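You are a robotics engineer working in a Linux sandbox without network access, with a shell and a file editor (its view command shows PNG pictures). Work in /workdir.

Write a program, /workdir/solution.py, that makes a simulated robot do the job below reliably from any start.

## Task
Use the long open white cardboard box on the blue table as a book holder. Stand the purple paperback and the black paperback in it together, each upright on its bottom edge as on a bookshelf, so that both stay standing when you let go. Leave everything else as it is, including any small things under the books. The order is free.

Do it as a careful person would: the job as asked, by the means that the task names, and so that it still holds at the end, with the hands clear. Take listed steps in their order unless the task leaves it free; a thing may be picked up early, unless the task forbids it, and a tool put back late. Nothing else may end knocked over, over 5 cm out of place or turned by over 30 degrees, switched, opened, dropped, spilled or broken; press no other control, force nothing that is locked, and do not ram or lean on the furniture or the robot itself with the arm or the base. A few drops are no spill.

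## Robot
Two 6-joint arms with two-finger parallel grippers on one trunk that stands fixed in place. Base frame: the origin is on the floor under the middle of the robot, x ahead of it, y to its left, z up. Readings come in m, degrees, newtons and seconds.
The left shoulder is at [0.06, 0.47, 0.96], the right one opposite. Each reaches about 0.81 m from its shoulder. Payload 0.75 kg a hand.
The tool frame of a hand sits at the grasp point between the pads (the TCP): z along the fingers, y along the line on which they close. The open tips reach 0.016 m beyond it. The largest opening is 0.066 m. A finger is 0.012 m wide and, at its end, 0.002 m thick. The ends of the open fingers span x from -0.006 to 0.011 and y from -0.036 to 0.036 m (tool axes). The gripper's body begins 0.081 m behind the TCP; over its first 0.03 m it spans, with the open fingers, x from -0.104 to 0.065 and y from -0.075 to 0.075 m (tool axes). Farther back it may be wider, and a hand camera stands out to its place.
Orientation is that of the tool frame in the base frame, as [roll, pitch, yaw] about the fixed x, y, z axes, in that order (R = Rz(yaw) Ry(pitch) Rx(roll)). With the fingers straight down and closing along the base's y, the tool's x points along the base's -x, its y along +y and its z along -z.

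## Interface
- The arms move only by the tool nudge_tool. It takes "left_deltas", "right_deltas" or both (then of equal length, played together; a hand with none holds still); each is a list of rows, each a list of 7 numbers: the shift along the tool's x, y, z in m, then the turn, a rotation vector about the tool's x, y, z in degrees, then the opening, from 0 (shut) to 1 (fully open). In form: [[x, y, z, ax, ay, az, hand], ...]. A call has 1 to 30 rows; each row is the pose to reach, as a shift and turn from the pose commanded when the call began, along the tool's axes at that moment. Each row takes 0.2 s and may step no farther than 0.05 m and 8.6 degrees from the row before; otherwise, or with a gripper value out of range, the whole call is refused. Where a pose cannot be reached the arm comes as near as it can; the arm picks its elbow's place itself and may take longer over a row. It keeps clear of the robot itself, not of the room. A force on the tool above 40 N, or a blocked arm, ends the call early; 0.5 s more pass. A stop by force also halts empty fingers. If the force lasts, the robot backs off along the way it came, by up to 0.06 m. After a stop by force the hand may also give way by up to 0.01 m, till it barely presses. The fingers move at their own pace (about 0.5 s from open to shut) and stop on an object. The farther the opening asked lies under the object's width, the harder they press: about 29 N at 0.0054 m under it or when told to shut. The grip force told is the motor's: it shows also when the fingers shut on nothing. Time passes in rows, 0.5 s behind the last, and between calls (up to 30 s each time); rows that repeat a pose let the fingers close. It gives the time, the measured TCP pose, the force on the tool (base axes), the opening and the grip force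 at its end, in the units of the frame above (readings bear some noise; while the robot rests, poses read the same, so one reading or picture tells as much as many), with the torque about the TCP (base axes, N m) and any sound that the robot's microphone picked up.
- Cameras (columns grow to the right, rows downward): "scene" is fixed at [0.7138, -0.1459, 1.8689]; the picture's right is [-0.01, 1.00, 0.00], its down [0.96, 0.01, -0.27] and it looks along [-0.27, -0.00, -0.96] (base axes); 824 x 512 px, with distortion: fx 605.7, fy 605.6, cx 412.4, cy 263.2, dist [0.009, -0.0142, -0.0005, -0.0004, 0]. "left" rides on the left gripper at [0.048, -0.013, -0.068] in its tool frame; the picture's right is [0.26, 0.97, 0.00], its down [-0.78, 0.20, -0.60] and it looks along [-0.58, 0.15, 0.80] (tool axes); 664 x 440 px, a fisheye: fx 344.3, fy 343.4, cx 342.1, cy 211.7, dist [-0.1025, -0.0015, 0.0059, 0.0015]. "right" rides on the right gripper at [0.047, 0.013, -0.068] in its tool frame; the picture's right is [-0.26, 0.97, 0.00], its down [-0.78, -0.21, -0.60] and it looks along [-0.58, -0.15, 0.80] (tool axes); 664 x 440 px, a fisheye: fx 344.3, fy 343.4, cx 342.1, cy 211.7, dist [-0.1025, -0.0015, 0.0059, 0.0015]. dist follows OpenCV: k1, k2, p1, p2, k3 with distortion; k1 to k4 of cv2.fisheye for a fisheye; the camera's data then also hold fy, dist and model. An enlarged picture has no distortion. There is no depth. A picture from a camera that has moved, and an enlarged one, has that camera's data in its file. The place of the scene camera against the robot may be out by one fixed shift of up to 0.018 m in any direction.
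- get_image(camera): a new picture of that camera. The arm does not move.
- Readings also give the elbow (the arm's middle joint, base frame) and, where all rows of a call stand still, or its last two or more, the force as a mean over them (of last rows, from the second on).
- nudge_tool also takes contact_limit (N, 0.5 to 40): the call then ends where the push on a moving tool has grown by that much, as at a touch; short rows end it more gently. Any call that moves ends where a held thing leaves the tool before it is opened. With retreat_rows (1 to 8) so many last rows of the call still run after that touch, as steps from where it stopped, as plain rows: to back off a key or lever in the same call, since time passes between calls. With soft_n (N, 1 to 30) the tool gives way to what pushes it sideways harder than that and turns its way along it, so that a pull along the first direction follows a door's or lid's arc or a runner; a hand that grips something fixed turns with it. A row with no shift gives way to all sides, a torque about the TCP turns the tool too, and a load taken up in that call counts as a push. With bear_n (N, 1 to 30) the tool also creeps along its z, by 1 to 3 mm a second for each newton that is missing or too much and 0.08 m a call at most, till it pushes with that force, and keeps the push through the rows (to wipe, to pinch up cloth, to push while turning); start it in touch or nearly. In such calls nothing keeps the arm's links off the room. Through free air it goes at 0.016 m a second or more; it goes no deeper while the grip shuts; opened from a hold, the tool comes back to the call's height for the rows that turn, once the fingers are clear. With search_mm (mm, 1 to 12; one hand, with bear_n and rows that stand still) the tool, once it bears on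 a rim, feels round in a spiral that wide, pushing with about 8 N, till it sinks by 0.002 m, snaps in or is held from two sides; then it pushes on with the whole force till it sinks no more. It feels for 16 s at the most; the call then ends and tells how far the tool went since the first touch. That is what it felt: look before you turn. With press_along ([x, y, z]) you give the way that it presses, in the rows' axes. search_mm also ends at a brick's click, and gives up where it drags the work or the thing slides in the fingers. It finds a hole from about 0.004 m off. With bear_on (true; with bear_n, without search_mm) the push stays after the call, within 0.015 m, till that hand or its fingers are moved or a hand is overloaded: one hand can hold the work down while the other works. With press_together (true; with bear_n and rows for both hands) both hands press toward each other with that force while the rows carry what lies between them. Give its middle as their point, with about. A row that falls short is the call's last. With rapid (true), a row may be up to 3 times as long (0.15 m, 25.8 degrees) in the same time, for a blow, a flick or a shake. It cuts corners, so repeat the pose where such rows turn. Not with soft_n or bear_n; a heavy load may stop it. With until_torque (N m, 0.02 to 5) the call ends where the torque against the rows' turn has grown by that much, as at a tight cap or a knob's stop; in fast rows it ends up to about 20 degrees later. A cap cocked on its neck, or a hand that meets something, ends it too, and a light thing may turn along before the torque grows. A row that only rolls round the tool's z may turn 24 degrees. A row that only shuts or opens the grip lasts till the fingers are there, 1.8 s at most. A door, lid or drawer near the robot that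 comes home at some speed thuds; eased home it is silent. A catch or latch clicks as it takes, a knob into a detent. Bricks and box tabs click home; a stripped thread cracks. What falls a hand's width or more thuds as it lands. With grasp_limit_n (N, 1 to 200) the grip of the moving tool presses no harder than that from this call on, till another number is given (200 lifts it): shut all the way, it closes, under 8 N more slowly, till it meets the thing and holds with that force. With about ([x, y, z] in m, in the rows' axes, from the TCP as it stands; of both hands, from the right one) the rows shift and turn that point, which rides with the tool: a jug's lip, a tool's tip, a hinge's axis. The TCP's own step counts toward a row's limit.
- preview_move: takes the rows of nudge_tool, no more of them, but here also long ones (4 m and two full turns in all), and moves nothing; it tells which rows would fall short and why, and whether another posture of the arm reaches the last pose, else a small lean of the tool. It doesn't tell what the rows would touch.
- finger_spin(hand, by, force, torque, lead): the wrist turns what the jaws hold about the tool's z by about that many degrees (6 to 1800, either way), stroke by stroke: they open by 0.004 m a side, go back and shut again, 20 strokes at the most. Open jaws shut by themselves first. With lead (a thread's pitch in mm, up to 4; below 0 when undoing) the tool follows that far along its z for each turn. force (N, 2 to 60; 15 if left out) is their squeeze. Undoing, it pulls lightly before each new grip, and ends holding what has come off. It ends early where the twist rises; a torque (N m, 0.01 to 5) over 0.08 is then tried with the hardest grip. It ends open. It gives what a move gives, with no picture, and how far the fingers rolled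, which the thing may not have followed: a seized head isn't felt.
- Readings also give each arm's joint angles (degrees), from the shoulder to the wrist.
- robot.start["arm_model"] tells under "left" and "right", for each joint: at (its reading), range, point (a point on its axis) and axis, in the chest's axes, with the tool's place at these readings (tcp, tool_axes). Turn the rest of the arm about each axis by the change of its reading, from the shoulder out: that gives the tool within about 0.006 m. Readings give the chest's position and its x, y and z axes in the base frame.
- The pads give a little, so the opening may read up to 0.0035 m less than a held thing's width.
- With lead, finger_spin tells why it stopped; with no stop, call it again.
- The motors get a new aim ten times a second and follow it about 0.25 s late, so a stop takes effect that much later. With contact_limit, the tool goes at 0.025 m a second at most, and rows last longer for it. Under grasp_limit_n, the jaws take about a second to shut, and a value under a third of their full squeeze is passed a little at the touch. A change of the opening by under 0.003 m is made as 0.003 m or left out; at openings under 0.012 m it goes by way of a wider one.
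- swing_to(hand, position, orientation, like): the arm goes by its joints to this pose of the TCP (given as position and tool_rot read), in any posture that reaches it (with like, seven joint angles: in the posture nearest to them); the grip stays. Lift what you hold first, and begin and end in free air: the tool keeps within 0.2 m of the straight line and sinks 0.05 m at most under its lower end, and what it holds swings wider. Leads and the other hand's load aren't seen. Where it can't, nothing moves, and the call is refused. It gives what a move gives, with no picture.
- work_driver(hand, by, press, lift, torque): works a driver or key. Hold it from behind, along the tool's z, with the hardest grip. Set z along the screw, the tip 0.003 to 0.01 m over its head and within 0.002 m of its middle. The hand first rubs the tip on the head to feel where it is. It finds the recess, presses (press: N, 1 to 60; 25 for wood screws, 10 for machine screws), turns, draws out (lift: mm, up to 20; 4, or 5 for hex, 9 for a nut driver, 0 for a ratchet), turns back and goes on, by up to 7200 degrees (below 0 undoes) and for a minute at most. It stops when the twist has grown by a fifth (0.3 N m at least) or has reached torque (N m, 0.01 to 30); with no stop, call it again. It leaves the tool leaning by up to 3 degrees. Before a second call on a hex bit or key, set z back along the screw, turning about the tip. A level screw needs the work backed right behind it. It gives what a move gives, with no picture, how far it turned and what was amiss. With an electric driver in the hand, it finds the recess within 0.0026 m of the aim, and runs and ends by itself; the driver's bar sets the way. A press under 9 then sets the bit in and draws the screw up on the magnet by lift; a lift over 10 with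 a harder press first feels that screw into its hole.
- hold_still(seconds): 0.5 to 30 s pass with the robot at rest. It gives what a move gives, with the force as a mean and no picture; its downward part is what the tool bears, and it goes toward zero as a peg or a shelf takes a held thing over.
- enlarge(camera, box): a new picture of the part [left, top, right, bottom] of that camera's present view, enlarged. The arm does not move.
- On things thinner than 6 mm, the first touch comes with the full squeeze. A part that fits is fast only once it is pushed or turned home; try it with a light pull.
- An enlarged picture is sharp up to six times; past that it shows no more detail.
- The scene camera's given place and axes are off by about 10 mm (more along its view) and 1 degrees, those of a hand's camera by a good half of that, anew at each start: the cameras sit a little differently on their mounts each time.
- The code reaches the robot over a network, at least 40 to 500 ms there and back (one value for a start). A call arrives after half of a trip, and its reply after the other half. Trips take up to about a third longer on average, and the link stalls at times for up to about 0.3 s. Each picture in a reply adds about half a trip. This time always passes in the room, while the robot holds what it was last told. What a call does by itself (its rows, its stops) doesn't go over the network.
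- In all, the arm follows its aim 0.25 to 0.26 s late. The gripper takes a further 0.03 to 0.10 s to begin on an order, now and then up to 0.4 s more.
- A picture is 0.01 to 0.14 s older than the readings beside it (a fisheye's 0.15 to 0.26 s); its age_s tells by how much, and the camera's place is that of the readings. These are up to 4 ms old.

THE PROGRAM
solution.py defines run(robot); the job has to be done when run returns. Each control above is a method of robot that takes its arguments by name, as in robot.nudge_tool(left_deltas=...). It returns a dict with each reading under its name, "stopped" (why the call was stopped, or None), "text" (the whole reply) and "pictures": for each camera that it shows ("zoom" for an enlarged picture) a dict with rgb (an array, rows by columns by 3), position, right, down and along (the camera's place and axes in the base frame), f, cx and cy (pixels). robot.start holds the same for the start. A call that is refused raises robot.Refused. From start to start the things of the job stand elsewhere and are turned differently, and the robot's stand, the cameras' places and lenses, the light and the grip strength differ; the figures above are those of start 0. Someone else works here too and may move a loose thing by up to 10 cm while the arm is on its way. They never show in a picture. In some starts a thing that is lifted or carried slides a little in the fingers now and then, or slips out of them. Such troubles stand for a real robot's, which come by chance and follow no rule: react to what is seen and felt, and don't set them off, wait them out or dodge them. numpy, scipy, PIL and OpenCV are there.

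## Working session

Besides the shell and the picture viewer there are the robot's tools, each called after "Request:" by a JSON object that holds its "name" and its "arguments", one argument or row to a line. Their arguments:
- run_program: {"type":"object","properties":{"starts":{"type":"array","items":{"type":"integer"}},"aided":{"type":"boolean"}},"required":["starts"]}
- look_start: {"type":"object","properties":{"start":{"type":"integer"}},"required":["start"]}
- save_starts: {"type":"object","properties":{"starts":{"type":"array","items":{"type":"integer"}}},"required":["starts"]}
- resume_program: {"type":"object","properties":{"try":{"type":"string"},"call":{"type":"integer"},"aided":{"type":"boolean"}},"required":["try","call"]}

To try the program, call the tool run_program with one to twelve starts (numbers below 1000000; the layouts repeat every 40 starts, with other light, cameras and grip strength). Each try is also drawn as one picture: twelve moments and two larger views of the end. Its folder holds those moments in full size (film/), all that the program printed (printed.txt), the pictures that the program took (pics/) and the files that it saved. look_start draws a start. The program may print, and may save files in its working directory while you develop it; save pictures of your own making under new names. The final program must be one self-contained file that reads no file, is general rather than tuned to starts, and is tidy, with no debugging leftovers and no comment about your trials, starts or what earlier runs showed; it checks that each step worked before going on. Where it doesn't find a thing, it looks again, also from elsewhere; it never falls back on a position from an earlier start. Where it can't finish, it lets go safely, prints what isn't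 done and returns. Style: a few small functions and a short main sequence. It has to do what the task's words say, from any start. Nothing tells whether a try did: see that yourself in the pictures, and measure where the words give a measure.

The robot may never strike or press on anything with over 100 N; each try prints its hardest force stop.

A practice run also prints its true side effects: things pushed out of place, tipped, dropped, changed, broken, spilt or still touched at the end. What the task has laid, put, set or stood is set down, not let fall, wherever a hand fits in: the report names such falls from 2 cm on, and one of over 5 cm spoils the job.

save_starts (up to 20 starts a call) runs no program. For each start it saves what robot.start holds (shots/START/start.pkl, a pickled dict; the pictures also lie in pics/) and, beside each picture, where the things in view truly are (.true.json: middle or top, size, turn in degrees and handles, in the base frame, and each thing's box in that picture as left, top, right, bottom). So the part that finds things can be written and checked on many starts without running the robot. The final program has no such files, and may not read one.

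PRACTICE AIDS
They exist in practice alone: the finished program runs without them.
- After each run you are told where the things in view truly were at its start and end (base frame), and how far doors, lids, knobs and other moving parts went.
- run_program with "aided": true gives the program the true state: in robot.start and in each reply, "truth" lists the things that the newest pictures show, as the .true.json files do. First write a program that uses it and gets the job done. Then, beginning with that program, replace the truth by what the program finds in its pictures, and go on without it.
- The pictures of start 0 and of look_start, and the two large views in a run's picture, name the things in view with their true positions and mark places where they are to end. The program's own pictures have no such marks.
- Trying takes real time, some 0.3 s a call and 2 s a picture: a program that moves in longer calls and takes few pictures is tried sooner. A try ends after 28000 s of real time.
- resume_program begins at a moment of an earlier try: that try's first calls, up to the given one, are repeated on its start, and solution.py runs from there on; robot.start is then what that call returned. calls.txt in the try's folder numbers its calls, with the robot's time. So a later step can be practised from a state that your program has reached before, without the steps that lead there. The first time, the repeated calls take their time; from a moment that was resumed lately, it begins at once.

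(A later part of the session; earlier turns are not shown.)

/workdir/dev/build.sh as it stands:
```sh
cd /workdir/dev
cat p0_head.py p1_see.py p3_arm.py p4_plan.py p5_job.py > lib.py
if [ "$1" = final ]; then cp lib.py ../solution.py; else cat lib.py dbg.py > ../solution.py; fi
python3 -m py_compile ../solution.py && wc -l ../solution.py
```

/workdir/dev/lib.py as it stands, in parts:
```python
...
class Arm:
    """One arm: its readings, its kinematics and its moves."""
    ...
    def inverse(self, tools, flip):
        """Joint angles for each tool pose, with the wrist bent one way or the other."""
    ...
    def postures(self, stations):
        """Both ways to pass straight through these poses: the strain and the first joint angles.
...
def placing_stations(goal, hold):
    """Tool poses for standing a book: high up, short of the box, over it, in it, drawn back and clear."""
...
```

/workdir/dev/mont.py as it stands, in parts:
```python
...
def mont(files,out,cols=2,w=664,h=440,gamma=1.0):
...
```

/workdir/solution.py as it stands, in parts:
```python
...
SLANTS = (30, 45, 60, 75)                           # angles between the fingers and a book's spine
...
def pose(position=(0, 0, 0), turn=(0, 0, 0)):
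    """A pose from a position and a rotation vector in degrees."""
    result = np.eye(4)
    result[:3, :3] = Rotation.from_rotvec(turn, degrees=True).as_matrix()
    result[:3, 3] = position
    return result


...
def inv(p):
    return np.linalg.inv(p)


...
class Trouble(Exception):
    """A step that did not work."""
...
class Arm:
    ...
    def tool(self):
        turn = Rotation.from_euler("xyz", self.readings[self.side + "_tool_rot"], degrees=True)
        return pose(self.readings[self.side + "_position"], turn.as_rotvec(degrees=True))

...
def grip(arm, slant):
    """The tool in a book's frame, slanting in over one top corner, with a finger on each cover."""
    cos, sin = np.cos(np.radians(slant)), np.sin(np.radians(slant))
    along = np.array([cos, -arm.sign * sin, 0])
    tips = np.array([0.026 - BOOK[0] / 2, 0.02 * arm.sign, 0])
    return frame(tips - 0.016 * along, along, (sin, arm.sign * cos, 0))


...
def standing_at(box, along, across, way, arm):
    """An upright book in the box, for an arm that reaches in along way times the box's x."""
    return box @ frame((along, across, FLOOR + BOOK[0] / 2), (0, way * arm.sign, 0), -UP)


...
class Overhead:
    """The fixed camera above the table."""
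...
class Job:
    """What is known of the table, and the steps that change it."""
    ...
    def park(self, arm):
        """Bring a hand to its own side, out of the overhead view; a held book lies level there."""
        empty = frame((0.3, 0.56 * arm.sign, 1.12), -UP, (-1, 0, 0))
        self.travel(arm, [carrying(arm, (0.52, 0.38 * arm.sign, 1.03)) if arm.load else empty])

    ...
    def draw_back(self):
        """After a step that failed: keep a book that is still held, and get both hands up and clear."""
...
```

```bash
cd /workdir/dev; cat p1_see.py; cat show.py
```

```text
# ---------------------------------------------------------------- pictures

class View:
    """A picture together with its camera."""

    def __init__(self, picture, correction=np.eye(4)):
        self.data = picture
        self.rgb = picture["rgb"]
        self.camera = frame(picture["position"], picture["along"], picture["right"]) @ correction
        self.hidden = np.zeros(self.rgb.shape[:2], np.uint8)

    def pixels(self, points):
        """Where points of the base frame lie in the picture."""
        x, y, z = np.moveaxis(place(inv(self.camera), points), -1, 0)
        k = self.data.get("dist")
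        if self.data.get("model") == "fisheye":
            radius = np.hypot(x, y) + 1e-9
            angle = np.minimum(np.arctan2(radius, z), 1.4)
            scale = angle * np.polyval([k[3], k[2], k[1], k[0], 1], angle ** 2) / radius
        else:
            scale = 1 / np.maximum(z, 1e-3)
            if k is not None:
                r2 = np.minimum((x * x + y * y) * scale ** 2, 1.5)
                scale = scale * np.polyval([k[4], k[1], k[0], 1], r2)
        f = self.data["f"]
        return np.stack([f * x * scale + self.data["cx"],
                         self.data.get("fy", f) * y * scale + self.data["cy"]], -1)

    def shows(self, pixels):
        """Which pixels lie inside the picture and are not hidden by the robot."""
        height, width = self.hidden.shape
        column = np.clip(pixels[..., 0], 0, width - 1).astype(int)
        row = np.clip(pixels[..., 1], 0, height - 1).astype(int)
        inside = (column > 2) & (column < width - 3) & (row > 2) & (row < height - 3)
        return inside & (self.hidden[row, column] == 0)

    def hide(self, corners):
        """Mark the outline of a convex part of the robot as hiding what is behind it."""
        first, second = np.triu_indices(len(corners), 1)
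        points = np.linspace(corners[first], corners[second], 7).reshape(-1, 3)
        points = points[place(inv(self.camera), points)[:, 2] > 0.004]
        if len(points) > 2:
            outline = cv2.convexHull(np.clip(self.pixels(points), -3000, 3000).astype(np.int32))
            cv2.fillConvexPoly(self.hidden, outline, 1)

    def nearest_edges(self):
        """For each direction and pixel, the nearest point of a straight edge that faces that way."""
        points, angles = edge_points(self.rgb)
        tables = []
        for angle in np.arange(DIRECTIONS) * np.pi / DIRECTIONS:
            chosen = points[self.shows(points) & (np.abs(np.sin(angles - angle)) < 0.21)]
            exact = np.full((*self.hidden.shape, 2), -1e3, np.float32)
            exact[tuple(chosen.round().astype(int).T[::-1])] = chosen
            nearest = distance_transform_edt(exact[..., 0] < 0, return_distances=False, return_indices=True)
            tables.append(exact[tuple(nearest)])
        return np.array(tables)


def edge_points(rgb):
    """Points on the straight edges of a picture, and the angles of their normals."""
    image = cv2.GaussianBlur((rgb.astype(np.float32) / 255 + 0.02) ** 0.6, (0, 0), 1.1)
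    gx, gy = (cv2.Sobel(image, cv2.CV_32F, *d, scale=0.125) for d in ((1, 0), (0, 1)))
    strength = np.sqrt((gx * gx + gy * gy).sum(2))
    xx, yy, xy = (cv2.GaussianBlur((a * b).sum(2), (0, 0), 2.5) for a, b in ((gx, gx), (gy, gy), (gx, gy)))
    straightness = np.hypot(xx - yy, 2 * xy) / (xx + yy + 1e-12)
    row, column = np.nonzero((strength > max(0.008, 2.5 * np.median(strength))) & (straightness > 0.8))
    angle = 0.5 * np.arctan2(2 * xy, xx - yy)[row, column]
    points, normals = np.column_stack([column, row]), np.column_stack([np.cos(angle), np.sin(angle)])
    before, here, after = (map_coordinates(strength, (points + s * normals).T[::-1], order=1, mode="nearest")
                           for s in (-1, 0, 1))
    peak = (here > before) & (here >= after)
    offset = 0.5 * (before - after)[peak] / (before + after - 2 * here)[peak]
    return points[peak] + offset[:, None] * normals[peak], angle[peak]


def rays_of(view, pixels):
    """Unit rays, in the base frame, through pixels of a picture without fisheye."""
    data = view.data
    matrix = np.array([[data["f"], 0, data["cx"]], [0, data.get("fy", data["f"]), data["cy"]], [0, 0, 1]])
    flat = cv2.undistortPoints(pixels.reshape(-1, 1, 2).astype(float), matrix, data.get("dist"))[:, 0]
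    rays = np.column_stack([flat, np.ones(len(flat))]) @ view.camera[:3, :3].T
    return rays / np.linalg.norm(rays, axis=1, keepdims=True)


def levelling(view):
    """The small turn of a camera that makes the room's straight lines run level and square."""
    grey = cv2.cvtColor(view.rgb, cv2.COLOR_RGB2GRAY)
    lines = cv2.createLineSegmentDetector(cv2.LSD_REFINE_STD, 1.0, 0.6, 1.0).detect(grey)[0].reshape(-1, 2, 2)
    lengths = np.linalg.norm(lines[:, 0] - lines[:, 1], axis=1)
    lines, lengths = lines[lengths > 25], lengths[lengths > 25]
    planes = np.cross(rays_of(view, lines[:, 0]), rays_of(view, lines[:, 1]))
    planes /= np.linalg.norm(planes, axis=1, keepdims=True)
    doubts = 0.05 + 10 / lengths
    turn = np.zeros(3)
    for slack in (3, 2, 1.5, 1, 0.7, 0.5, 0.3, 0.2, 0.1, 0, 0, 0):
        turned = planes @ pose(turn=turn)[:3, :3].T
        axes = np.eye(3)[np.abs(turned[:, :2]).argmin(1)]
        errors, slopes = np.degrees((turned * axes).sum(1)), np.cross(turned, axes)
        weighted = slopes.T * (1 + (errors / (2 * doubts + slack)) ** 2) ** -2 / doubts ** 2
        turn -= np.linalg.solve(weighted @ slopes + np.eye(3), weighted @ errors + turn)
    return pose(turn=turn)[:3, :3]


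# ---------------------------------------------------------------- shapes and their fit

def outline(segments, spacing):
    """Sample (start, end, normal, normal) edges: points, steps and both faces' normals."""
    rows = []
    for start, end, *normals in np.array(segments, float):
        length = np.linalg.norm(end - start)
        count = max(4, int(length / spacing))
        for share in np.linspace(0.002 / length, 1 - 0.002 / length, 2 * count + 1)[1::2]:
            rows.append([start + share * (end - start), (end - start) / count, *normals])
    return np.array(rows).transpose(1, 0, 2)


def cuboid_edges(size):
    for along in range(3):
        a, b, c = np.roll(np.eye(3), -along, axis=0)
        for first, second in itertools.product((b, -b), (c, -c)):
            yield (first + second - a) * size / 2, (first + second + a) * size / 2, first, second


def level_rectangle(x0, x1, y0, y1, z):
    corners = [(x0, y0, z), (x1, y0, z), (x1, y1, z), (x0, y1, z)]
    return [(corners[i - 1], corners[i], UP, UP) for i in range(4)]


BOOK_SHAPE = outline([*cuboid_edges(BOOK), *level_rectangle(*COVER_PICTURE, BOOK[2] / 2)], 0.006)
SPINE_BANDS = outline([(BOOK * (-0.48, -0.5, z), BOOK * (0.48, -0.5, z), (0, -1, 0), (0, -1, 0))
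                       for z in (-0.35, 0.35)], 0.006)
FORE_EDGE = BOOK * [(share, 0.5, z) for share in np.linspace(-0.48, 0.48, 24) for z in (-0.26, 0.26)]
BOX_SHAPE = outline([*level_rectangle(-BOX[0] / 2, BOX[0] / 2, -BOX[1] / 2, BOX[1] / 2, BOX[2]),
                     *((a, b, n, n) for a, b, _, _ in level_rectangle(-0.116, 0.116, -0.059, 0.059, 0)
                       for n in [np.sign(np.add(a, b))])], 0.005)
BOX_INSIDE = BOX_SHAPE[0, ::3] * (0.96, 0.92, 1)
PAGES = np.stack([row for share in np.linspace(-0.46, 0.46, 12) for z in (-0.3, 0.3)
                  for row in ((BOOK * (-0.5, share, z), (-1, 0, 0)), (BOOK * (share, 0.5, z), (0, 1, 0)))], 1)
FINGER_EDGES = np.array([[(-4.5, 34.8, 16), (7.5, 34.8, 16)], [(-3.6, 35, 14), (-25.3, 40.8, -47)],
                         [(7.9, 37.5, 14.5), (16, 55, -25.6)], [(4.7, 38.3, -20), (9.5, 41.3, -46.5)]]) / 1000
FINGERS_SHAPE = outline([(*edge * (1, sign, 1), (1, 0, 0), -UP) for edge in FINGER_EDGES for sign in (1, -1)], 0.002)


def moved(guess, steps):
    """Poses reached from guess by steps (shift in m, turn in degrees) in its own axes."""
    result = np.tile(np.eye(4), (len(steps), 1, 1))
    result[:, :3, :3] = Rotation.from_rotvec(steps[:, 3:], degrees=True).as_matrix()
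    result[:, :3, 3] = steps[:, :3]
    return guess @ result


def match(view, shape, poses):
    """Pair a shape's edge points, for many poses, with the picture's edges.

    Gives each point's offset from its partner across the edge and its whole distance (pixels),
    the offset's slope with the pose, and the visible length of edge that the point stands for.
    """
    points, strides, first, second = shape
    world = place(poses, points)
    pixels = view.pixels(world)
    slopes = np.stack([view.pixels(world + 1e-4 * poses[:, None, :3, i]) - pixels for i in range(3)], -1) * 1e4
    tangents = np.einsum("hnij,nj->hni", slopes, strides)
    lengths = np.linalg.norm(tangents, axis=-1)
    normals = tangents[..., ::-1] * (1, -1) / (lengths[..., None] + 1e-9)
    rays = (view.camera[:3, 3] - world) @ poses[:, :3, :3]
    ranges = np.linalg.norm(rays, axis=-1)
    facing = np.maximum((rays * first).sum(-1), (rays * second).sum(-1)) / ranges
    seen = (facing > np.where((first == second).all(-1), np.minimum(0.6 * ranges, 0.3), 0.02)) & view.shows(pixels)
    direction = (np.arctan2(normals[..., 1], normals[..., 0]) * DIRECTIONS / np.pi).round().astype(int) % DIRECTIONS
    column, row = np.moveaxis(pixels.round().astype(int) * seen[..., None], -1, 0)
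    gaps = view.nearest_edges[direction, row, column] - pixels
    by_shift = np.einsum("hni,hnij->hnj", normals, slopes)
    slopes = np.concatenate([by_shift, np.radians(np.cross(points, by_shift))], -1)
    return (gaps * normals).sum(-1), np.linalg.norm(gaps, axis=-1), slopes, seen * lengths


Fit = collections.namedtuple("Fit", "pose share doubt")


def doubt_of(shift, turn):
    """The covariance of a pose that is unsure by so many m along and degrees about its own axes."""
    return np.diag(np.concatenate([shift * np.ones(3), turn * np.ones(3)]) ** 2)


def fit(view, shape, guess, doubt, tolerance=1.5, starts=1000, colour=None):
    """The pose near guess at which a shape's edges lie on the picture's edges.

    Many starts are refined and thinned out; gives the best, the share of its edges that
    were found and the doubt left. colour tells for many poses how well the picture's colours suit them.
    """
    random = np.random.default_rng(0)
    steps, boldness = random.multivariate_normal(np.zeros(6), doubt, starts), random.uniform(0.15, 1, (starts, 1))
    steps[0], trust = 0, inv(doubt)
    shape = shape[:, match(view, shape, moved(guess, steps[:50]))[3].any(0)]
    for reach, keep in ((18, 1), (12, 0.5), (8, 0.6), (6, 1), (4, 0.5), (3, 1), (2, 0.4), (0, 1), (0, 1), (0, 0)):
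        poses = moved(guess, steps)
        offsets, distances, slopes, lengths = match(view, shape, poses)
        within = tolerance * np.maximum(reach * boldness, 1.5)
        weights = lengths * (distances < 1.5 * within + 2) * np.exp(-(offsets / within) ** 2) / (5 * within ** 2)
        weighted = slopes.transpose(0, 2, 1) * weights[:, None]
        normal, pull = weighted @ slopes + trust, (weighted @ offsets[..., None])[..., 0] - steps @ trust
        slack = tolerance * max(1, reach / 4)
        hits = lengths * (distances < 2 * slack + 2) * np.exp(-0.5 * (offsets / slack) ** 2)
        share = hits.sum(1) / (lengths.sum(1) + 40) * (colour(poses) if colour else 1)
        best = np.argsort(0.005 * (steps @ trust * steps).sum(1) - share)[:max(1, int(keep * len(steps)))]
        steps, boldness = (steps + np.linalg.solve(normal, pull[..., None])[..., 0])[best], boldness[best]
    return Fit(moved(guess, steps)[0], share[best[0]], inv(normal[best[0]]))


def in_sight(view, points, parts):
    """Which points none of these convex parts hides from the camera."""
    rays = np.linspace(points, view.camera[:3, 3], 250)[1:]
    return sum((Delaunay(part).find_simplex(rays) >= 0 for part in parts), np.zeros(rays.shape[:2])).max(0) == 0


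def unhidden(view, shape, guess, parts):
    """The part of a shape that these convex parts leave in sight."""
    return shape[:, in_sight(view, place(guess, shape[0]), parts)]


def tint(view, image, points):
    """A test of poses: how bright the image is where these points of the thing lie."""
    def test(poses):
        pixels = view.pixels(place(poses, points))
        values = map_coordinates(image, np.moveaxis(pixels, -1, 0)[::-1], order=0, mode="nearest")
        return np.average(values, 1, view.shows(pixels) + 1e-6) ** 2
    return test


def fit_box(view, guess, doubt, parts=(), starts=1000):
    """The box in a picture; no table may show through it."""
    not_table = 1 - colours(cv2.GaussianBlur(view.rgb, (0, 0), 1) / 255)[0]
    shape = unhidden(view, BOX_SHAPE, guess, parts)
    return fit(view, shape, guess, doubt, 1.5, starts, tint(view, not_table, BOX_INSIDE))


def fit_close(view, name, guess, doubt, starts):
    """A book seen from near by. From the side its spine has to be dark and its pages pale.

    Its short edges count for more, since they alone tell where it lies along its length.
    """
    shape = np.hstack([BOOK_SHAPE, SPINE_BANDS] if name == "black" else [BOOK_SHAPE])
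    shape[1] *= (1, 2.5, 2.5)
    _, side, height = place(inv(guess), view.camera[:3, 3])
    image = cv2.blur(view.rgb, (3, 3)) / np.percentile(view.rgb[..., 1], 80)
    suits = np.clip((image.min(2) - 0.2) / 0.15 if side > 0 else (0.85 - image.max(2)) / 0.25, 0, 1)
    colour = tint(view, suits, FORE_EDGE * (1, np.sign(side), 1))
    return fit(view, shape, guess, doubt, 2.5, starts, colour if height < 0.11 else None)


def fit_upright(view, guess, doubt, parts=()):
    """An upright book seen from above, where the pale edges of its pages show."""
    pale = np.clip(2.5 * view.rgb.min(2) / np.percentile(view.rgb[..., 1], 99) - 0.3, 0, 1)
    points, normals = PAGES
    toward = place(inv(guess), view.camera[:3, 3]) - points
    pages = points[((toward * normals).sum(1) > 0.15) & in_sight(view, place(guess, points), parts)]
    if len(pages) < 6:
        return Fit(guess, 0.0, doubt)
    return fit(view, unhidden(view, BOOK_SHAPE, guess, parts), guess, doubt, colour=tint(view, pale, pages))


# ---------------------------------------------------------------- finding things on the table

MAP_STEP, MAP_CELLS, MAP_MIDDLE = 0.003, 400, np.array([0.55, 0.0])


def map_points(cells, angle):
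    """Base x, y of cells (row, column) of a map of the table turned by angle."""
    turn = pose(turn=(0, 0, angle))[:2, :2]
    return MAP_MIDDLE + (np.asarray(cells) - (MAP_CELLS - 1) / 2) * MAP_STEP @ turn.T


def table_map(view, height):
    """The picture seen from straight above at that height, and which cells it covers."""
    flat = map_points(np.moveaxis(np.indices((MAP_CELLS, MAP_CELLS)), 0, -1), 0)
    pixels = view.pixels(np.dstack([flat, np.full(flat.shape[:2], height)])).astype(np.float32)
    smooth = cv2.GaussianBlur(view.rgb, (0, 0), 0.8).astype(np.float32) / 255
    return cv2.remap(smooth, pixels, None, cv2.INTER_LINEAR), view.shows(pixels).astype(np.float32)


def colours(image):
    """How blue, purple and bright each cell is, from 0 to 1."""
    red, green, blue = np.moveaxis(image, -1, 0) + 0.02
    is_blue = np.clip((blue / red - 1.6) / 0.5, 0, 1)
    is_purple = np.clip((np.minimum(red, blue) / green - 1.1) / 0.15, 0, 1)
    return is_blue, is_purple, np.clip((green / np.percentile(green, 90) - 0.3) / 0.3, 0, 1)


def table_top(image):
    """Which cells lie within the outline of the blue table."""
    blue = cv2.morphologyEx((colours(image)[0] > 0.5).astype(np.uint8), cv2.MORPH_OPEN, np.ones((11, 11)))
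    return blue.any() and cv2.fillConvexPoly(blue, cv2.convexHull(cv2.findNonZero(blue)), 1) > 0


def rectangles(image, covered, size, inside, count=12):
    """The best places (merit, x, y, heading) on the table for a rectangle with edges round it and that filling."""
    length, width = (np.asarray(size[:2]) / MAP_STEP / 2).round().astype(int)
    layers = np.dstack([(image + 0.02) ** 0.6, covered, inside, colours(image)[0]])
    merits, angles = np.full(covered.shape, -9.0, np.float32), np.zeros(covered.shape)
    for angle in range(-90, 90, 3):
        turning = cv2.getRotationMatrix2D([(MAP_CELLS - 1) / 2] * 2, angle, 1)
        turned = cv2.warpAffine(layers, turning, covered.shape)
        known, filling, is_blue = np.moveaxis(turned[..., 3:], -1, 0)
        merit = cv2.blur(np.where(known > 0.99, filling, 0.3), (2 * width - 5, 2 * length - 5))
        for axis, offset, window in ((0, length, (2 * width, 1)), (1, width, (1, 2 * length))):
            step = np.linalg.norm(np.gradient(turned[..., :3], axis=axis), axis=2)
            step = cv2.dilate(np.minimum(step / 0.06, 1), np.ones((3, 3)))
            step, beside = (cv2.blur(np.where(known > 0.99, a, 0.3), window) for a in (step, is_blue))
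            for sign in (1, -1):
                merit += 0.25 * np.roll(step, sign * offset, axis) + 0.1 * np.roll(beside, sign * (offset + 9), axis)
        merit = cv2.warpAffine(merit, turning, covered.shape, flags=cv2.INTER_LINEAR | cv2.WARP_INVERSE_MAP)
        angles[merit > merits] = angle
        merits = np.maximum(merit, merits)
    found, merits = [], np.where(table_top(image), merits, -9)
    while len(found) < count and merits.max() > 0:
        cell = np.unravel_index(merits.argmax(), merits.shape)
        found.append((merits[cell], *map_points(cell, 0), -angles[cell]))
        cv2.circle(merits, (int(cell[1]), int(cell[0])), 14, -9, -1)
    return found
import sys,glob,pickle
from lib import *
from mont import mont
def load(run):
    n,s=run.split('.');d='/workdir/runs/%03d_start%s'%(int(n),s);L=pickle.load(open(d+'/log.pkl','rb'))
    for e in L:
        if e['jpg'] is not None: rgb=cv2.imdecode(e['jpg'],1)
        v=View(dict(e['data'],rgb=rgb));v.camera=e['camera'];v.hidden=np.unpackbits(e['hidden'])[:rgb.shape[0]*rgb.shape[1]].reshape(rgb.shape[:2]);e['view']=v
    return L
def overlay(im,v,shape,p,col,r=1):
    off,dist,sl,seen=match(v,shape,p[None]);paired=dist<7;seen=seen>0;px=v.pixels(place(p,shape[0]))
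    for q,ok in zip(px[seen[0]],(paired[0]&(np.abs(off[0])<3))[seen[0]]):
        cv2.circle(im,tuple(np.int32(q*16)),int(16*r*1.5),col if ok else (0,0,255),-1,cv2.LINE_AA,4)
def picture(v):
    im=(255*(v.rgb[...,::-1]/255.)**0.8).astype(np.uint8).copy()
    cs,_=cv2.findContours(v.hidden,cv2.RETR_LIST,cv2.CHAIN_APPROX_SIMPLE);cv2.drawContours(im,cs,-1,(255,255,0),1)
    return im
if __name__=='__main__':
    ims={}
    for spec in sys.argv[3:]:
        run,*sel=spec.split(':');L=load(run);sel=[int(x) for x in sel[0].split(',')] if sel else None
        for e in L:
            c=e['data'].get('call',0)
            if sel and c not in sel: continue
            if (run,c) not in ims:
                ims[run,c]=picture(e['view']);cv2.putText(ims[run,c],'%s #%d %.2f'%(run,c,e['share']),(5,22),0,0.8,(0,255,255),2)
            overlay(ims[run,c],e['view'],e['shape'],e['pose'],(0,255,0) if e['kind']=='book' else (0,220,255))
    w=int(sys.argv[2]);mont(list(ims.values()),'/workdir/view/a.png',int(sys.argv[1]),w,int(w*0.665))
```

```bash
cd /workdir/dev; sh build.sh
```

```text
1319 ../solution.py
```

Request:
{"name": "run_program", "arguments": {
  "starts": [141],
  "aided": true
}}

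```text
start 141: the program ran to its end; ended at 296 s after 187 calls; force stops 0; side effects: none; picture: runs/034_start141/film.png
truly, at the start (base frame, m): paperback middle [0.601, -0.288, 0.799], turned 88.0 degrees; tissue box middle [0.539, -0.067, 0.756], turned -47.0 degrees; paperback middle [0.6, 0.207, 0.799], turned 88.0 degrees; soap box middle [0.6, 0.2, 0.771], turned 180.0 degrees; power bank middle [0.6, 0.2, 0.746], turned -180.0 degrees; wallet middle [0.6, 0.2, 0.729], turned 180.0 degrees
truly, at the end (base frame, m): paperback middle [0.517, -0.063, 0.812], turned 45.0 degrees; tissue box middle [0.539, -0.067, 0.756], turned -47.0 degrees; paperback middle [0.569, -0.05, 0.812], turned 42.0 degrees
truly, parts that move: lid inner wheel turns from 0 (shut) to 360 (open) degrees: 0 at the start, 0 to 0 on the way, 0 at the end; lid inner castor turns from 0 (shut) to 360 (open) degrees: 1.9 at the start, 1.9 to 1.9 on the way, 1.9 at the end; back right wheel turns from 0 (shut) to 360 (open) degrees: 0 at the start, 0 to 0 on the way, 0 at the end; back right castor turns from 0 (shut) to 360 (open) degrees: -2.2 at the start, -2.2 to -2.2 on the way, -2.2 at the end; back left wheel turns from 0 (shut) to 360 (open) degrees: -0 at the start, -0 to -0 on the way, -0 at the end; back left castor turns from 0 (shut) to 360 (open) degrees: 2.2 at the start, 2.2 to 2.2 on the way, 2.2 at the end
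The purple book stands in the box. The black book stands in the box.
```

```bash
cd /workdir/dev; ls ../runs/033_start141/pics | grep png | tail -12; cat mont.py; python3 - <<'E'
import cv2
from mont import mont
d='/workdir/runs/033_start141/pics/'
n=['282_zoom','283_right','289_right','290_zoom','294_right','295_zoom','298_right','299_zoom']
import os
ims=[cv2.imread(d+x+'.png') for x in n if os.path.exists(d+x+'.png')]
mont(ims,'/workdir/view/a.png',2,800,532)
E
```

```text
260_left.png
263_left.png
277_scene.png
278_zoom.png
282_zoom.png
283_right.png
289_right.png
290_zoom.png
294_right.png
295_zoom.png
298_right.png
299_zoom.png
import sys,cv2,numpy as np
def mont(files,out,cols=2,w=664,h=440,gamma=1.0):
    ims=[]
    for f in files:
        im=cv2.imread(f) if isinstance(f,str) else f
        s=min(w/im.shape[1],h/im.shape[0]); im=cv2.resize(im,None,fx=s,fy=s,interpolation=cv2.INTER_AREA if s<1 else cv2.INTER_CUBIC)
        if gamma!=1: im=(255*(im/255.)**gamma).astype(np.uint8)
        c=np.zeros((h,w,3),np.uint8); c[:im.shape[0],:im.shape[1]]=im[:h,:w]
        if isinstance(f,str): cv2.putText(c,f.split('/')[-1][:-4],(4,16),0,0.5,(0,255,255),1)
        ims.append(c)
    while len(ims)%cols: ims.append(np.zeros_like(ims[0]))
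    cv2.imwrite(out,np.vstack([np.hstack(ims[i:i+cols]) for i in range(0,len(ims),cols)]))
if __name__=='__main__':
    mont(sys.argv[4:],'/workdir/view/'+sys.argv[1]+'.png',int(sys.argv[2]),int(sys.argv[3]),int(int(sys.argv[3])*0.665),0.8)
```

View /workdir/view/a.png

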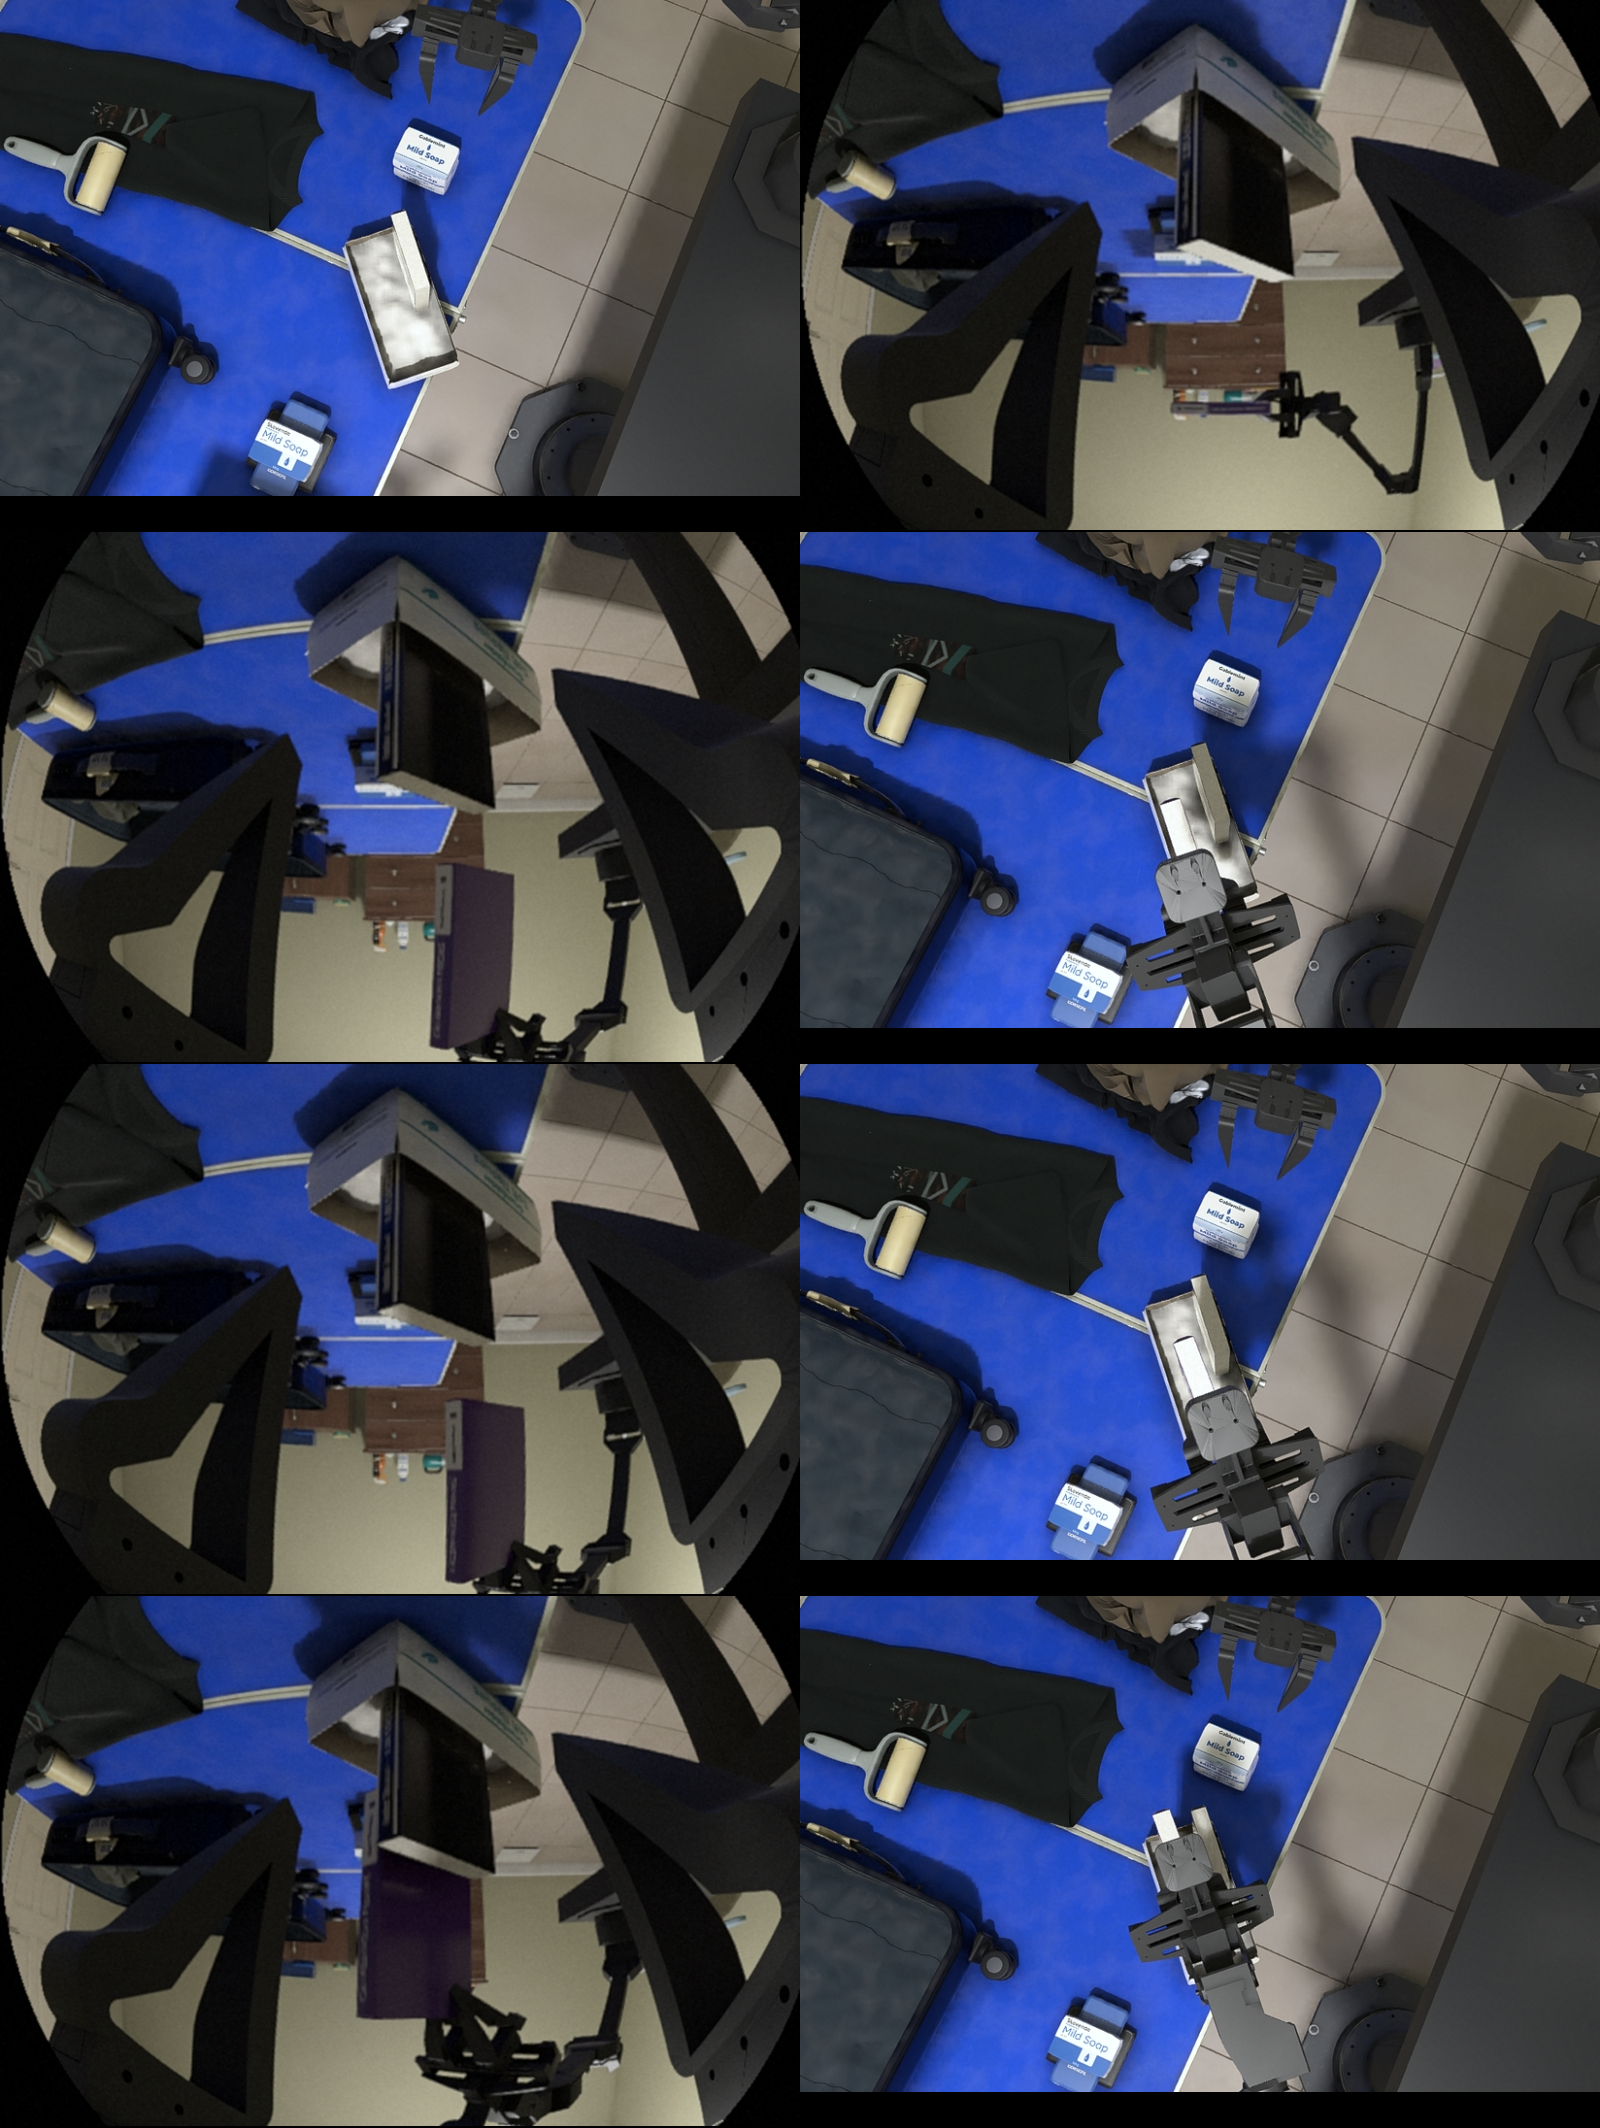

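```bash
cd /workdir/dev; cat > res141.py <<'E'

def _resumed(robot):
    job=Job(robot);L,R=job.arms
    L.opening=0.0;L.load='purple'
    s=np.degrees(np.arccos(-L.tool[2,2]));L.slant=min(SLANTS,key=lambda a:abs(a-s));L.held=inv(grip(L,L.slant))
    print('slant',s,L.slant,L.tool[:3,3],L.joints,robot.start['left_ft_force'],robot.start['left_elbow'])
    L.camera=R.camera=np.eye(4)
    job.overhead=Overhead(robot)
    job.box=pose((0.539,-0.067,0.72),(0,0,-47))
    job.standing['black']=standing_at(pose(),0.018,-0.025,1,L)
    for k in range(2):
        try: raise Trouble('x')
        except Trouble: job.draw_back()
        try: job.park(R);job.park(L)
        except Trouble as e: print(e)
        else: break
_run=_resumed
E
sh build.sh; cat res141.py >> ../solution.py
```

```text
1319 ../solution.py
```

Request:
{"name": "resume_program", "arguments": {
  "try": "033_start141",
  "call": 264,
  "aided": true
}}

```text
start 141: the program ran to its end; ended at 409 s after 19 calls; force stops 4, the hardest at 57 N; side effects: paperback is still touched; picture: runs/035_start141/film.png
truly, at the start (base frame, m): paperback middle [0.601, -0.288, 0.799], turned 88.0 degrees; tissue box middle [0.539, -0.067, 0.756], turned -47.0 degrees; paperback middle [0.6, 0.207, 0.799], turned 88.0 degrees; soap box middle [0.6, 0.2, 0.771], turned 180.0 degrees; power bank middle [0.6, 0.2, 0.746], turned -180.0 degrees; wallet middle [0.6, 0.2, 0.729], turned 180.0 degrees
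truly, at the end (base frame, m): paperback middle [0.686, 0.019, 0.847], turned 17.0 degrees; tissue box middle [0.539, -0.067, 0.756], turned -47.0 degrees; paperback middle [0.544, -0.118, 0.812], turned 42.0 degrees; soap box middle [0.6, 0.2, 0.771], turned -180.0 degrees; power bank middle [0.6, 0.2, 0.746], turned -180.0 degrees; back left wheel middle [0.784, 0.145, 0.746], turned to -6.0 degrees (shut 0.0, open 360.0); wallet middle [0.6, 0.2, 0.729], turned -180.0 degrees; back left castor middle [0.804, 0.138, 0.753], turned to 41.4 degrees (shut 0.0, open 360.0); soap box middle [0.6, -0.3, 0.771], turned 180.0 degrees; soap box middle [0.6, -0.3, 0.737], turned 180.0 degrees
truly, parts that move: lid inner wheel turns from 0 (shut) to 360 (open) degrees: 0 at the start, 0 to 0 on the way, 0 at the end; lid inner castor turns from 0 (shut) to 360 (open) degrees: 1.9 at the start, 1.9 to 1.9 on the way, 1.9 at the end; back right wheel turns from 0 (shut) to 360 (open) degrees: 0 at the start, 0 to 0 on the way, 0 at the end; back right castor turns from 0 (shut) to 360 (open) degrees: -2.2 at the start, -2.2 to -2.2 on the way, -2.2 at the end; back left wheel turns from 0 (shut) to 360 (open) degrees: -0 at the start, -6 to -0 on the way, -6 at the end; back left castor turns from 0 (shut) to 360 (open) degrees: 2.2 at the start, 2.2 to 41.4 on the way, 41.4 at the end
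TROUBLE #1 x 
TROUBLE #13 x 
   #19 t409 l swing<travel<travel<park p[0.636 0.015 0.914] q[ 41  58  37 -16  37 -36] F[-18  12  -4] w0.0215 stopped (left hand): the force on the tool passed its limit at 46 N (the readings are from after the stop); the commanded pose is now the measured one ['stops so far: 4, the hardest at 57 N', 'stopped (left hand): the force on the tool passed its limit at 46 N (the readings are from after the stop); the commanded pose is now the measured one'] the left arm stopped: stopped (left hand): the force on the tool passed its limit at 46 N (the readings are from after the stop); the commanded pose is now the measured one
```

```bash
cd /workdir/dev; cut -c1-260 ../runs/035_start141/trace.txt | sed 's/stopped (left hand): the force on the tool passed its limit at/STOP/; s/(the readings.*//'
```

```text
slant 44.07078841714816 45 [ 0.529 -0.045  1.005] [48.9 46.9 38.  -5.2 51.4  4.6] [-19.9, 22.9, -8.4] [0.2311, 0.2739, 1.1219]
#1 scene pap[ 0.558 -0.061  0.924] y44 t2 f0.833 tis[ 0.539 -0.067  0.756] y-47 t0 f0.720 pap[ 0.544 -0.118  0.812] y42 t0 f0.723
TROUBLE #1 x
#2 scene pap[ 0.558 -0.061  0.924] y44 t2 f0.833 tis[ 0.539 -0.067  0.756] y-47 t0 f0.720 pap[ 0.544 -0.118  0.812] y42 t0 f0.723
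   #3 t385 l set_fingers<draw_back<_d<_resumed p[ 0.529 -0.046  1.005] q[49 47 38 -5 51  5] F[-25  29 -11] w0.0215  
   #4 t388 r set_fingers<let_go<draw_back<_d p[ 0.564 -0.312  0.957] q[   6   33   67   34   79 -105] F[-5 -1  1] w0.0659  
   #5 t390 r shift<go<let_go<draw_back p[ 0.566 -0.353  1.009] q[   1   33   57   33   92 -103] F[-3  1 -8] w0.0659  
   #6 t391 r set_fingers<let_go<draw_back<_d p[ 0.566 -0.353  1.009] q[   1   33   57   33   92 -103] F[-3  2 -6] w0.0659  
   #7 t392 r shift<go<draw_back<_d p[ 0.562 -0.355  1.094] q[  1  34  40  34 104 -95] F[-25   1 -11] w0.0659  
   #8 t394 l shift<go<draw_back<_d p[ 0.529 -0.045  1.049] q[49 53 18 -4 65  3] F[-15  17  -7] w0.0215  ['left hand out of reach, approached as far as the arm can: row 3 (row 3: the arm is stretched; short by 0.012 m and 0.0 degrees)']
   #9 t395 r swing<travel<travel<park p[ 0.506 -0.443  1.104] q[ -6  19  58  23 103 -70] F[22 -1  9] w0.0659  
   #10 t396 r swing<travel<travel<park p[ 0.414 -0.514  1.12 ] q[-13   1  78  11 102 -46] F[16 -4  9] w0.0659  
   #11 t398 r swing<travel<travel<park p[ 0.304 -0.56   1.114] q[-20 -17  97   0 101 -21] F[11 -3  7] w0.0659  
   #12 t400 l swing<travel<travel<check_hold p[ 0.551 -0.052  0.992] q[ 50  54  28 -14  53 -17] F[-19  22  -9] w0.0215 STOP 40 N 
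   #13 t402 l swing<travel<travel<park p[ 0.595 -0.015  0.961] q[ 46  53  37 -18  44 -19] F[-23  22  -7] w0.0215 STOP 46 N 
the left arm stopped: STOP 46 N 
TROUBLE #13 x
#14 scene pap[ 0.65  -0.012  0.886] y29 t29 f0.798 tis[ 0.539 -0.067  0.756] y-47 t0 f0.720 pap[ 0.544 -0.118  0.812] y42 t0 f0.723
   #15 t403 l set_fingers<draw_back<_d<_resumed p[ 0.595 -0.015  0.961] q[ 46  53  36 -18  44 -19] F[-8  6 -3] w0.0215  ['stops so far: 2, the hardest at 46 N']
   #16 t404 r shift<go<draw_back<_d p[ 0.303 -0.561  1.114] q[-20 -17  98   0 101 -21] F[-2  0 -3] w0.0659  ['stops so far: 2, the hardest at 46 N']
   #17 t406 l shift<go<draw_back<_d p[ 0.594 -0.012  1.027] q[ 45  57  18 -14  58 -24] F[-17  17  -5] w0.0215  ['left hand out of reach, approached as far as the arm can: row 4 (row 4: the arm is stretched; short by 0.019 m and 0.0 degrees)', 'stops so far: 2,
   #18 t407 l swing<travel<travel<check_hold p[ 0.602 -0.025  0.948] q[ 45  58  30 -13  44 -34] F[-16  18  -6] w0.0215 STOP 57 N 
   #19 t409 l swing<travel<travel<park p[0.636 0.015 0.914] q[ 41  58  37 -16  37 -36] F[-18  12  -4] w0.0215 STOP 46 N 
the left arm stopped: STOP 46 N 
```

```bash
cd /workdir/dev; cat > t_141.py <<'E'
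from lib import *
np.set_printoptions(suppress=True,precision=2,linewidth=200)
class R: Refused=KeyError
rd={'left_joint angles':[0]*7,'right_joint angles':[0]*7}
L,Rr=Arm(R,'left',rd),Arm(R,'right',rd)
box=pose((0.539,-0.067,0.72),(0,0,-47))
for arm in (L,Rr):
  for slot in [(0.018,-0.025,1),(0.035,-0.025,1),(0,0.025,1),(-0.017,0.025,1),(0,0.025,-1)]:
    for slant in (30,45,52,60,75):
        st=placing_stations(standing_at(box,*slot,arm),grip(arm,slant))
        tools=np.concatenate([st[:1],*map(between,st,st[1:])])
        out=[]
        for flip,(s,_) in zip((1,-1),arm.postures(st)):
            q=arm.inverse(tools,flip)
            out.append('strain %.2f elbow %.0f wrist %.0f room %.0f'%(s,q[:,2].min(),np.abs(q[:,4]).min(),np.minimum(q-arm.LOW,arm.HIGH-q).min()))
        if arm is L and slot[2]==1: print(arm.side,slot,slant,out[0])
E
python3 t_141.py; sed -n 40,135p ../runs/033_start141/calls.txt | awk '{printf "%s:%s(%s) ",$1,substr($4,1,5),$2}'; ls ../runs/033_start141/pics | grep png | tr '\n' ' '
```

```text
left (0.018, -0.025, 1) 30 strain 1.77 elbow 11 wrist 66 room 1
left (0.018, -0.025, 1) 45 strain 1.16 elbow 33 wrist 29 room 18
left (0.018, -0.025, 1) 52 strain 0.71 elbow 50 wrist 14 room 21
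left (0.018, -0.025, 1) 60 strain 1.05 elbow 61 wrist 4 room 22
left (0.018, -0.025, 1) 75 strain 1.14 elbow 74 wrist 6 room 2
left (0.035, -0.025, 1) 30 strain 1.77 elbow 11 wrist 69 room 0
left (0.035, -0.025, 1) 45 strain 1.77 elbow 11 wrist 31 room 9
left (0.035, -0.025, 1) 52 strain 1.01 elbow 39 wrist 17 room 16
left (0.035, -0.025, 1) 60 strain 1.04 elbow 53 wrist 4 room 18
left (0.035, -0.025, 1) 75 strain 1.11 elbow 68 wrist 5 room 3
left (0, 0.025, 1) 30 strain 1.77 elbow 11 wrist 59 room 5
left (0, 0.025, 1) 45 strain 0.77 elbow 47 wrist 25 room 23
left (0, 0.025, 1) 52 strain 0.69 elbow 59 wrist 11 room 25
left (0, 0.025, 1) 60 strain 2.20 elbow 69 wrist 1 room 6
left (0, 0.025, 1) 75 strain 1.56 elbow 81 wrist 1 room -4
left (-0.017, 0.025, 1) 30 strain 1.77 elbow 11 wrist 54 room 9
left (-0.017, 0.025, 1) 45 strain 0.53 elbow 56 wrist 23 room 26
left (-0.017, 0.025, 1) 52 strain 0.80 elbow 66 wrist 9 room 28
left (-0.017, 0.025, 1) 60 strain 2.28 elbow 75 wrist 1 room 3
left (-0.017, 0.025, 1) 75 strain 1.77 elbow 86 wrist 2 room -4
40:swing(60.8) 41:swing(62.3) 42:nudge(63.6) 43:get_i(63.8) 44:enlar(64.1) 45:nudge(67.7) 46:nudge(68.8) 47:get_i(69.0) 48:enlar(69.4) 49:nudge(72.0) 50:nudge(72.9) 51:nudge(73.8) 52:get_i(74.0) 53:enlar(74.3) 54:nudge(78.8) 55:nudge(79.7) 56:nudge(80.6) 57:get_i(80.8) 58:enlar(81.2) 59:nudge(83.4) 60:nudge(84.3) 61:nudge(85.3) 62:get_i(85.5) 63:enlar(85.8) 64:nudge(87.8) 65:nudge(88.7) 66:nudge(89.6) 67:get_i(89.8) 68:enlar(90.1) 69:nudge(92.5) 70:nudge(93.4) 71:nudge(94.5) 72:get_i(94.8) 73:enlar(95.1) 74:nudge(101.7) 75:get_i(101.9) 76:enlar(102.2) 77:nudge(104.6) 78:nudge(105.7) 79:nudge(106.6) 80:get_i(106.8) 81:enlar(107.1) 82:nudge(112.3) 83:get_i(112.5) 84:enlar(112.8) 85:nudge(115.7) 86:nudge(118.2) 87:nudge(120.5) 88:nudge(121.6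) 89:nudge(123.1) 90:nudge(125.2) 91:swing(126.5) 92:swing(127.8) 93:swing(129.1) 94:swing(130.8) 95:swing(132.4) 96:swing(133.9) 97:enlar(134.1) 98:swing(138.8) 99:swing(140.2) 100:swing(141.6) 101:get_i(141.8) 102:swing(145.2) 103:swing(146.6) 104:swing(147.9) 105:enlar(148.1) 106:get_i(148.8) 107:swing(152.0) 108:swing(153.4) 109:swing(154.9) 110:swing(156.4) 111:nudge(157.5) 112:get_i(157.7) 113:enlar(158.0) 114:nudge(162.1) 115:nudge(163.0) 116:nudge(163.9) 117:get_i(164.1) 118:enlar(164.4) 119:nudge(166.9) 120:nudge(167.9) 121:nudge(168.8) 122:get_i(169.0) 123:enlar(169.3) 124:nudge(173.7) 125:nudge(174.8) 126:nudge(175.7) 127:get_i(175.9) 128:enlar(176.2) 129:nudge(178.8) 130:nudge(179.7) 131:nudge(180.8) 132:get_i(180.9) 133:enlar(181.3) 134:nudge(183.9) 135:nudge(184.8) 000_left.png 000_right.png 000_scene.png 004_left.png 008_right.png 009_scene.png 010_scene.png 011_scene.png 012_scene.png 018_left.png 024_left.png 028_left.png 030_left.png 033_left.png 038_scene.png 043_zoom.png 044_right.png 051_right.png 052_zoom.png 056_right.png 057_zoom.png 062_right.png 063_zoom.png 068_right.png 069_zoom.png 074_right.png 075_zoom.png 080_right.png 081_zoom.png 085_right.png 087_zoom.png 090_right.png 091_zoom.png 095_right.png 096_zoom.png 099_right.png 100_zoom.png 116_zoom.png 121_scene.png 125_zoom.png 126_right.png 133_right.png 134_zoom.png 139_right.png 140_zoom.png 144_right.png 145_zoom.png 150_right.png 151_zoom.png 155_right.png 156_zoom.png 161_right.png 162_zoom.png 166_right.png 167_zoom.png 170_right.png 171_zoom.png 173_right.png 174_zoom.png 180_right.png 181_zoom.png 186_right.png 187_zoom.png 191_right.png 192_zoom.png 197_right.png 198_zoom.png 204_right.png 205_zoom.png 216_scene.png 217_zoom.png 218_scene.png 223_right.png 229_right.png 231_right.png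 233_right.png 244_left.png 249_left.png 253_left.png 256_left.png 260_left.png 263_left.png 277_scene.png 278_zoom.png 282_zoom.png 283_right.png 289_right.png 290_zoom.png 294_right.png 295_zoom.png 298_right.png 299_zoom.png 
```

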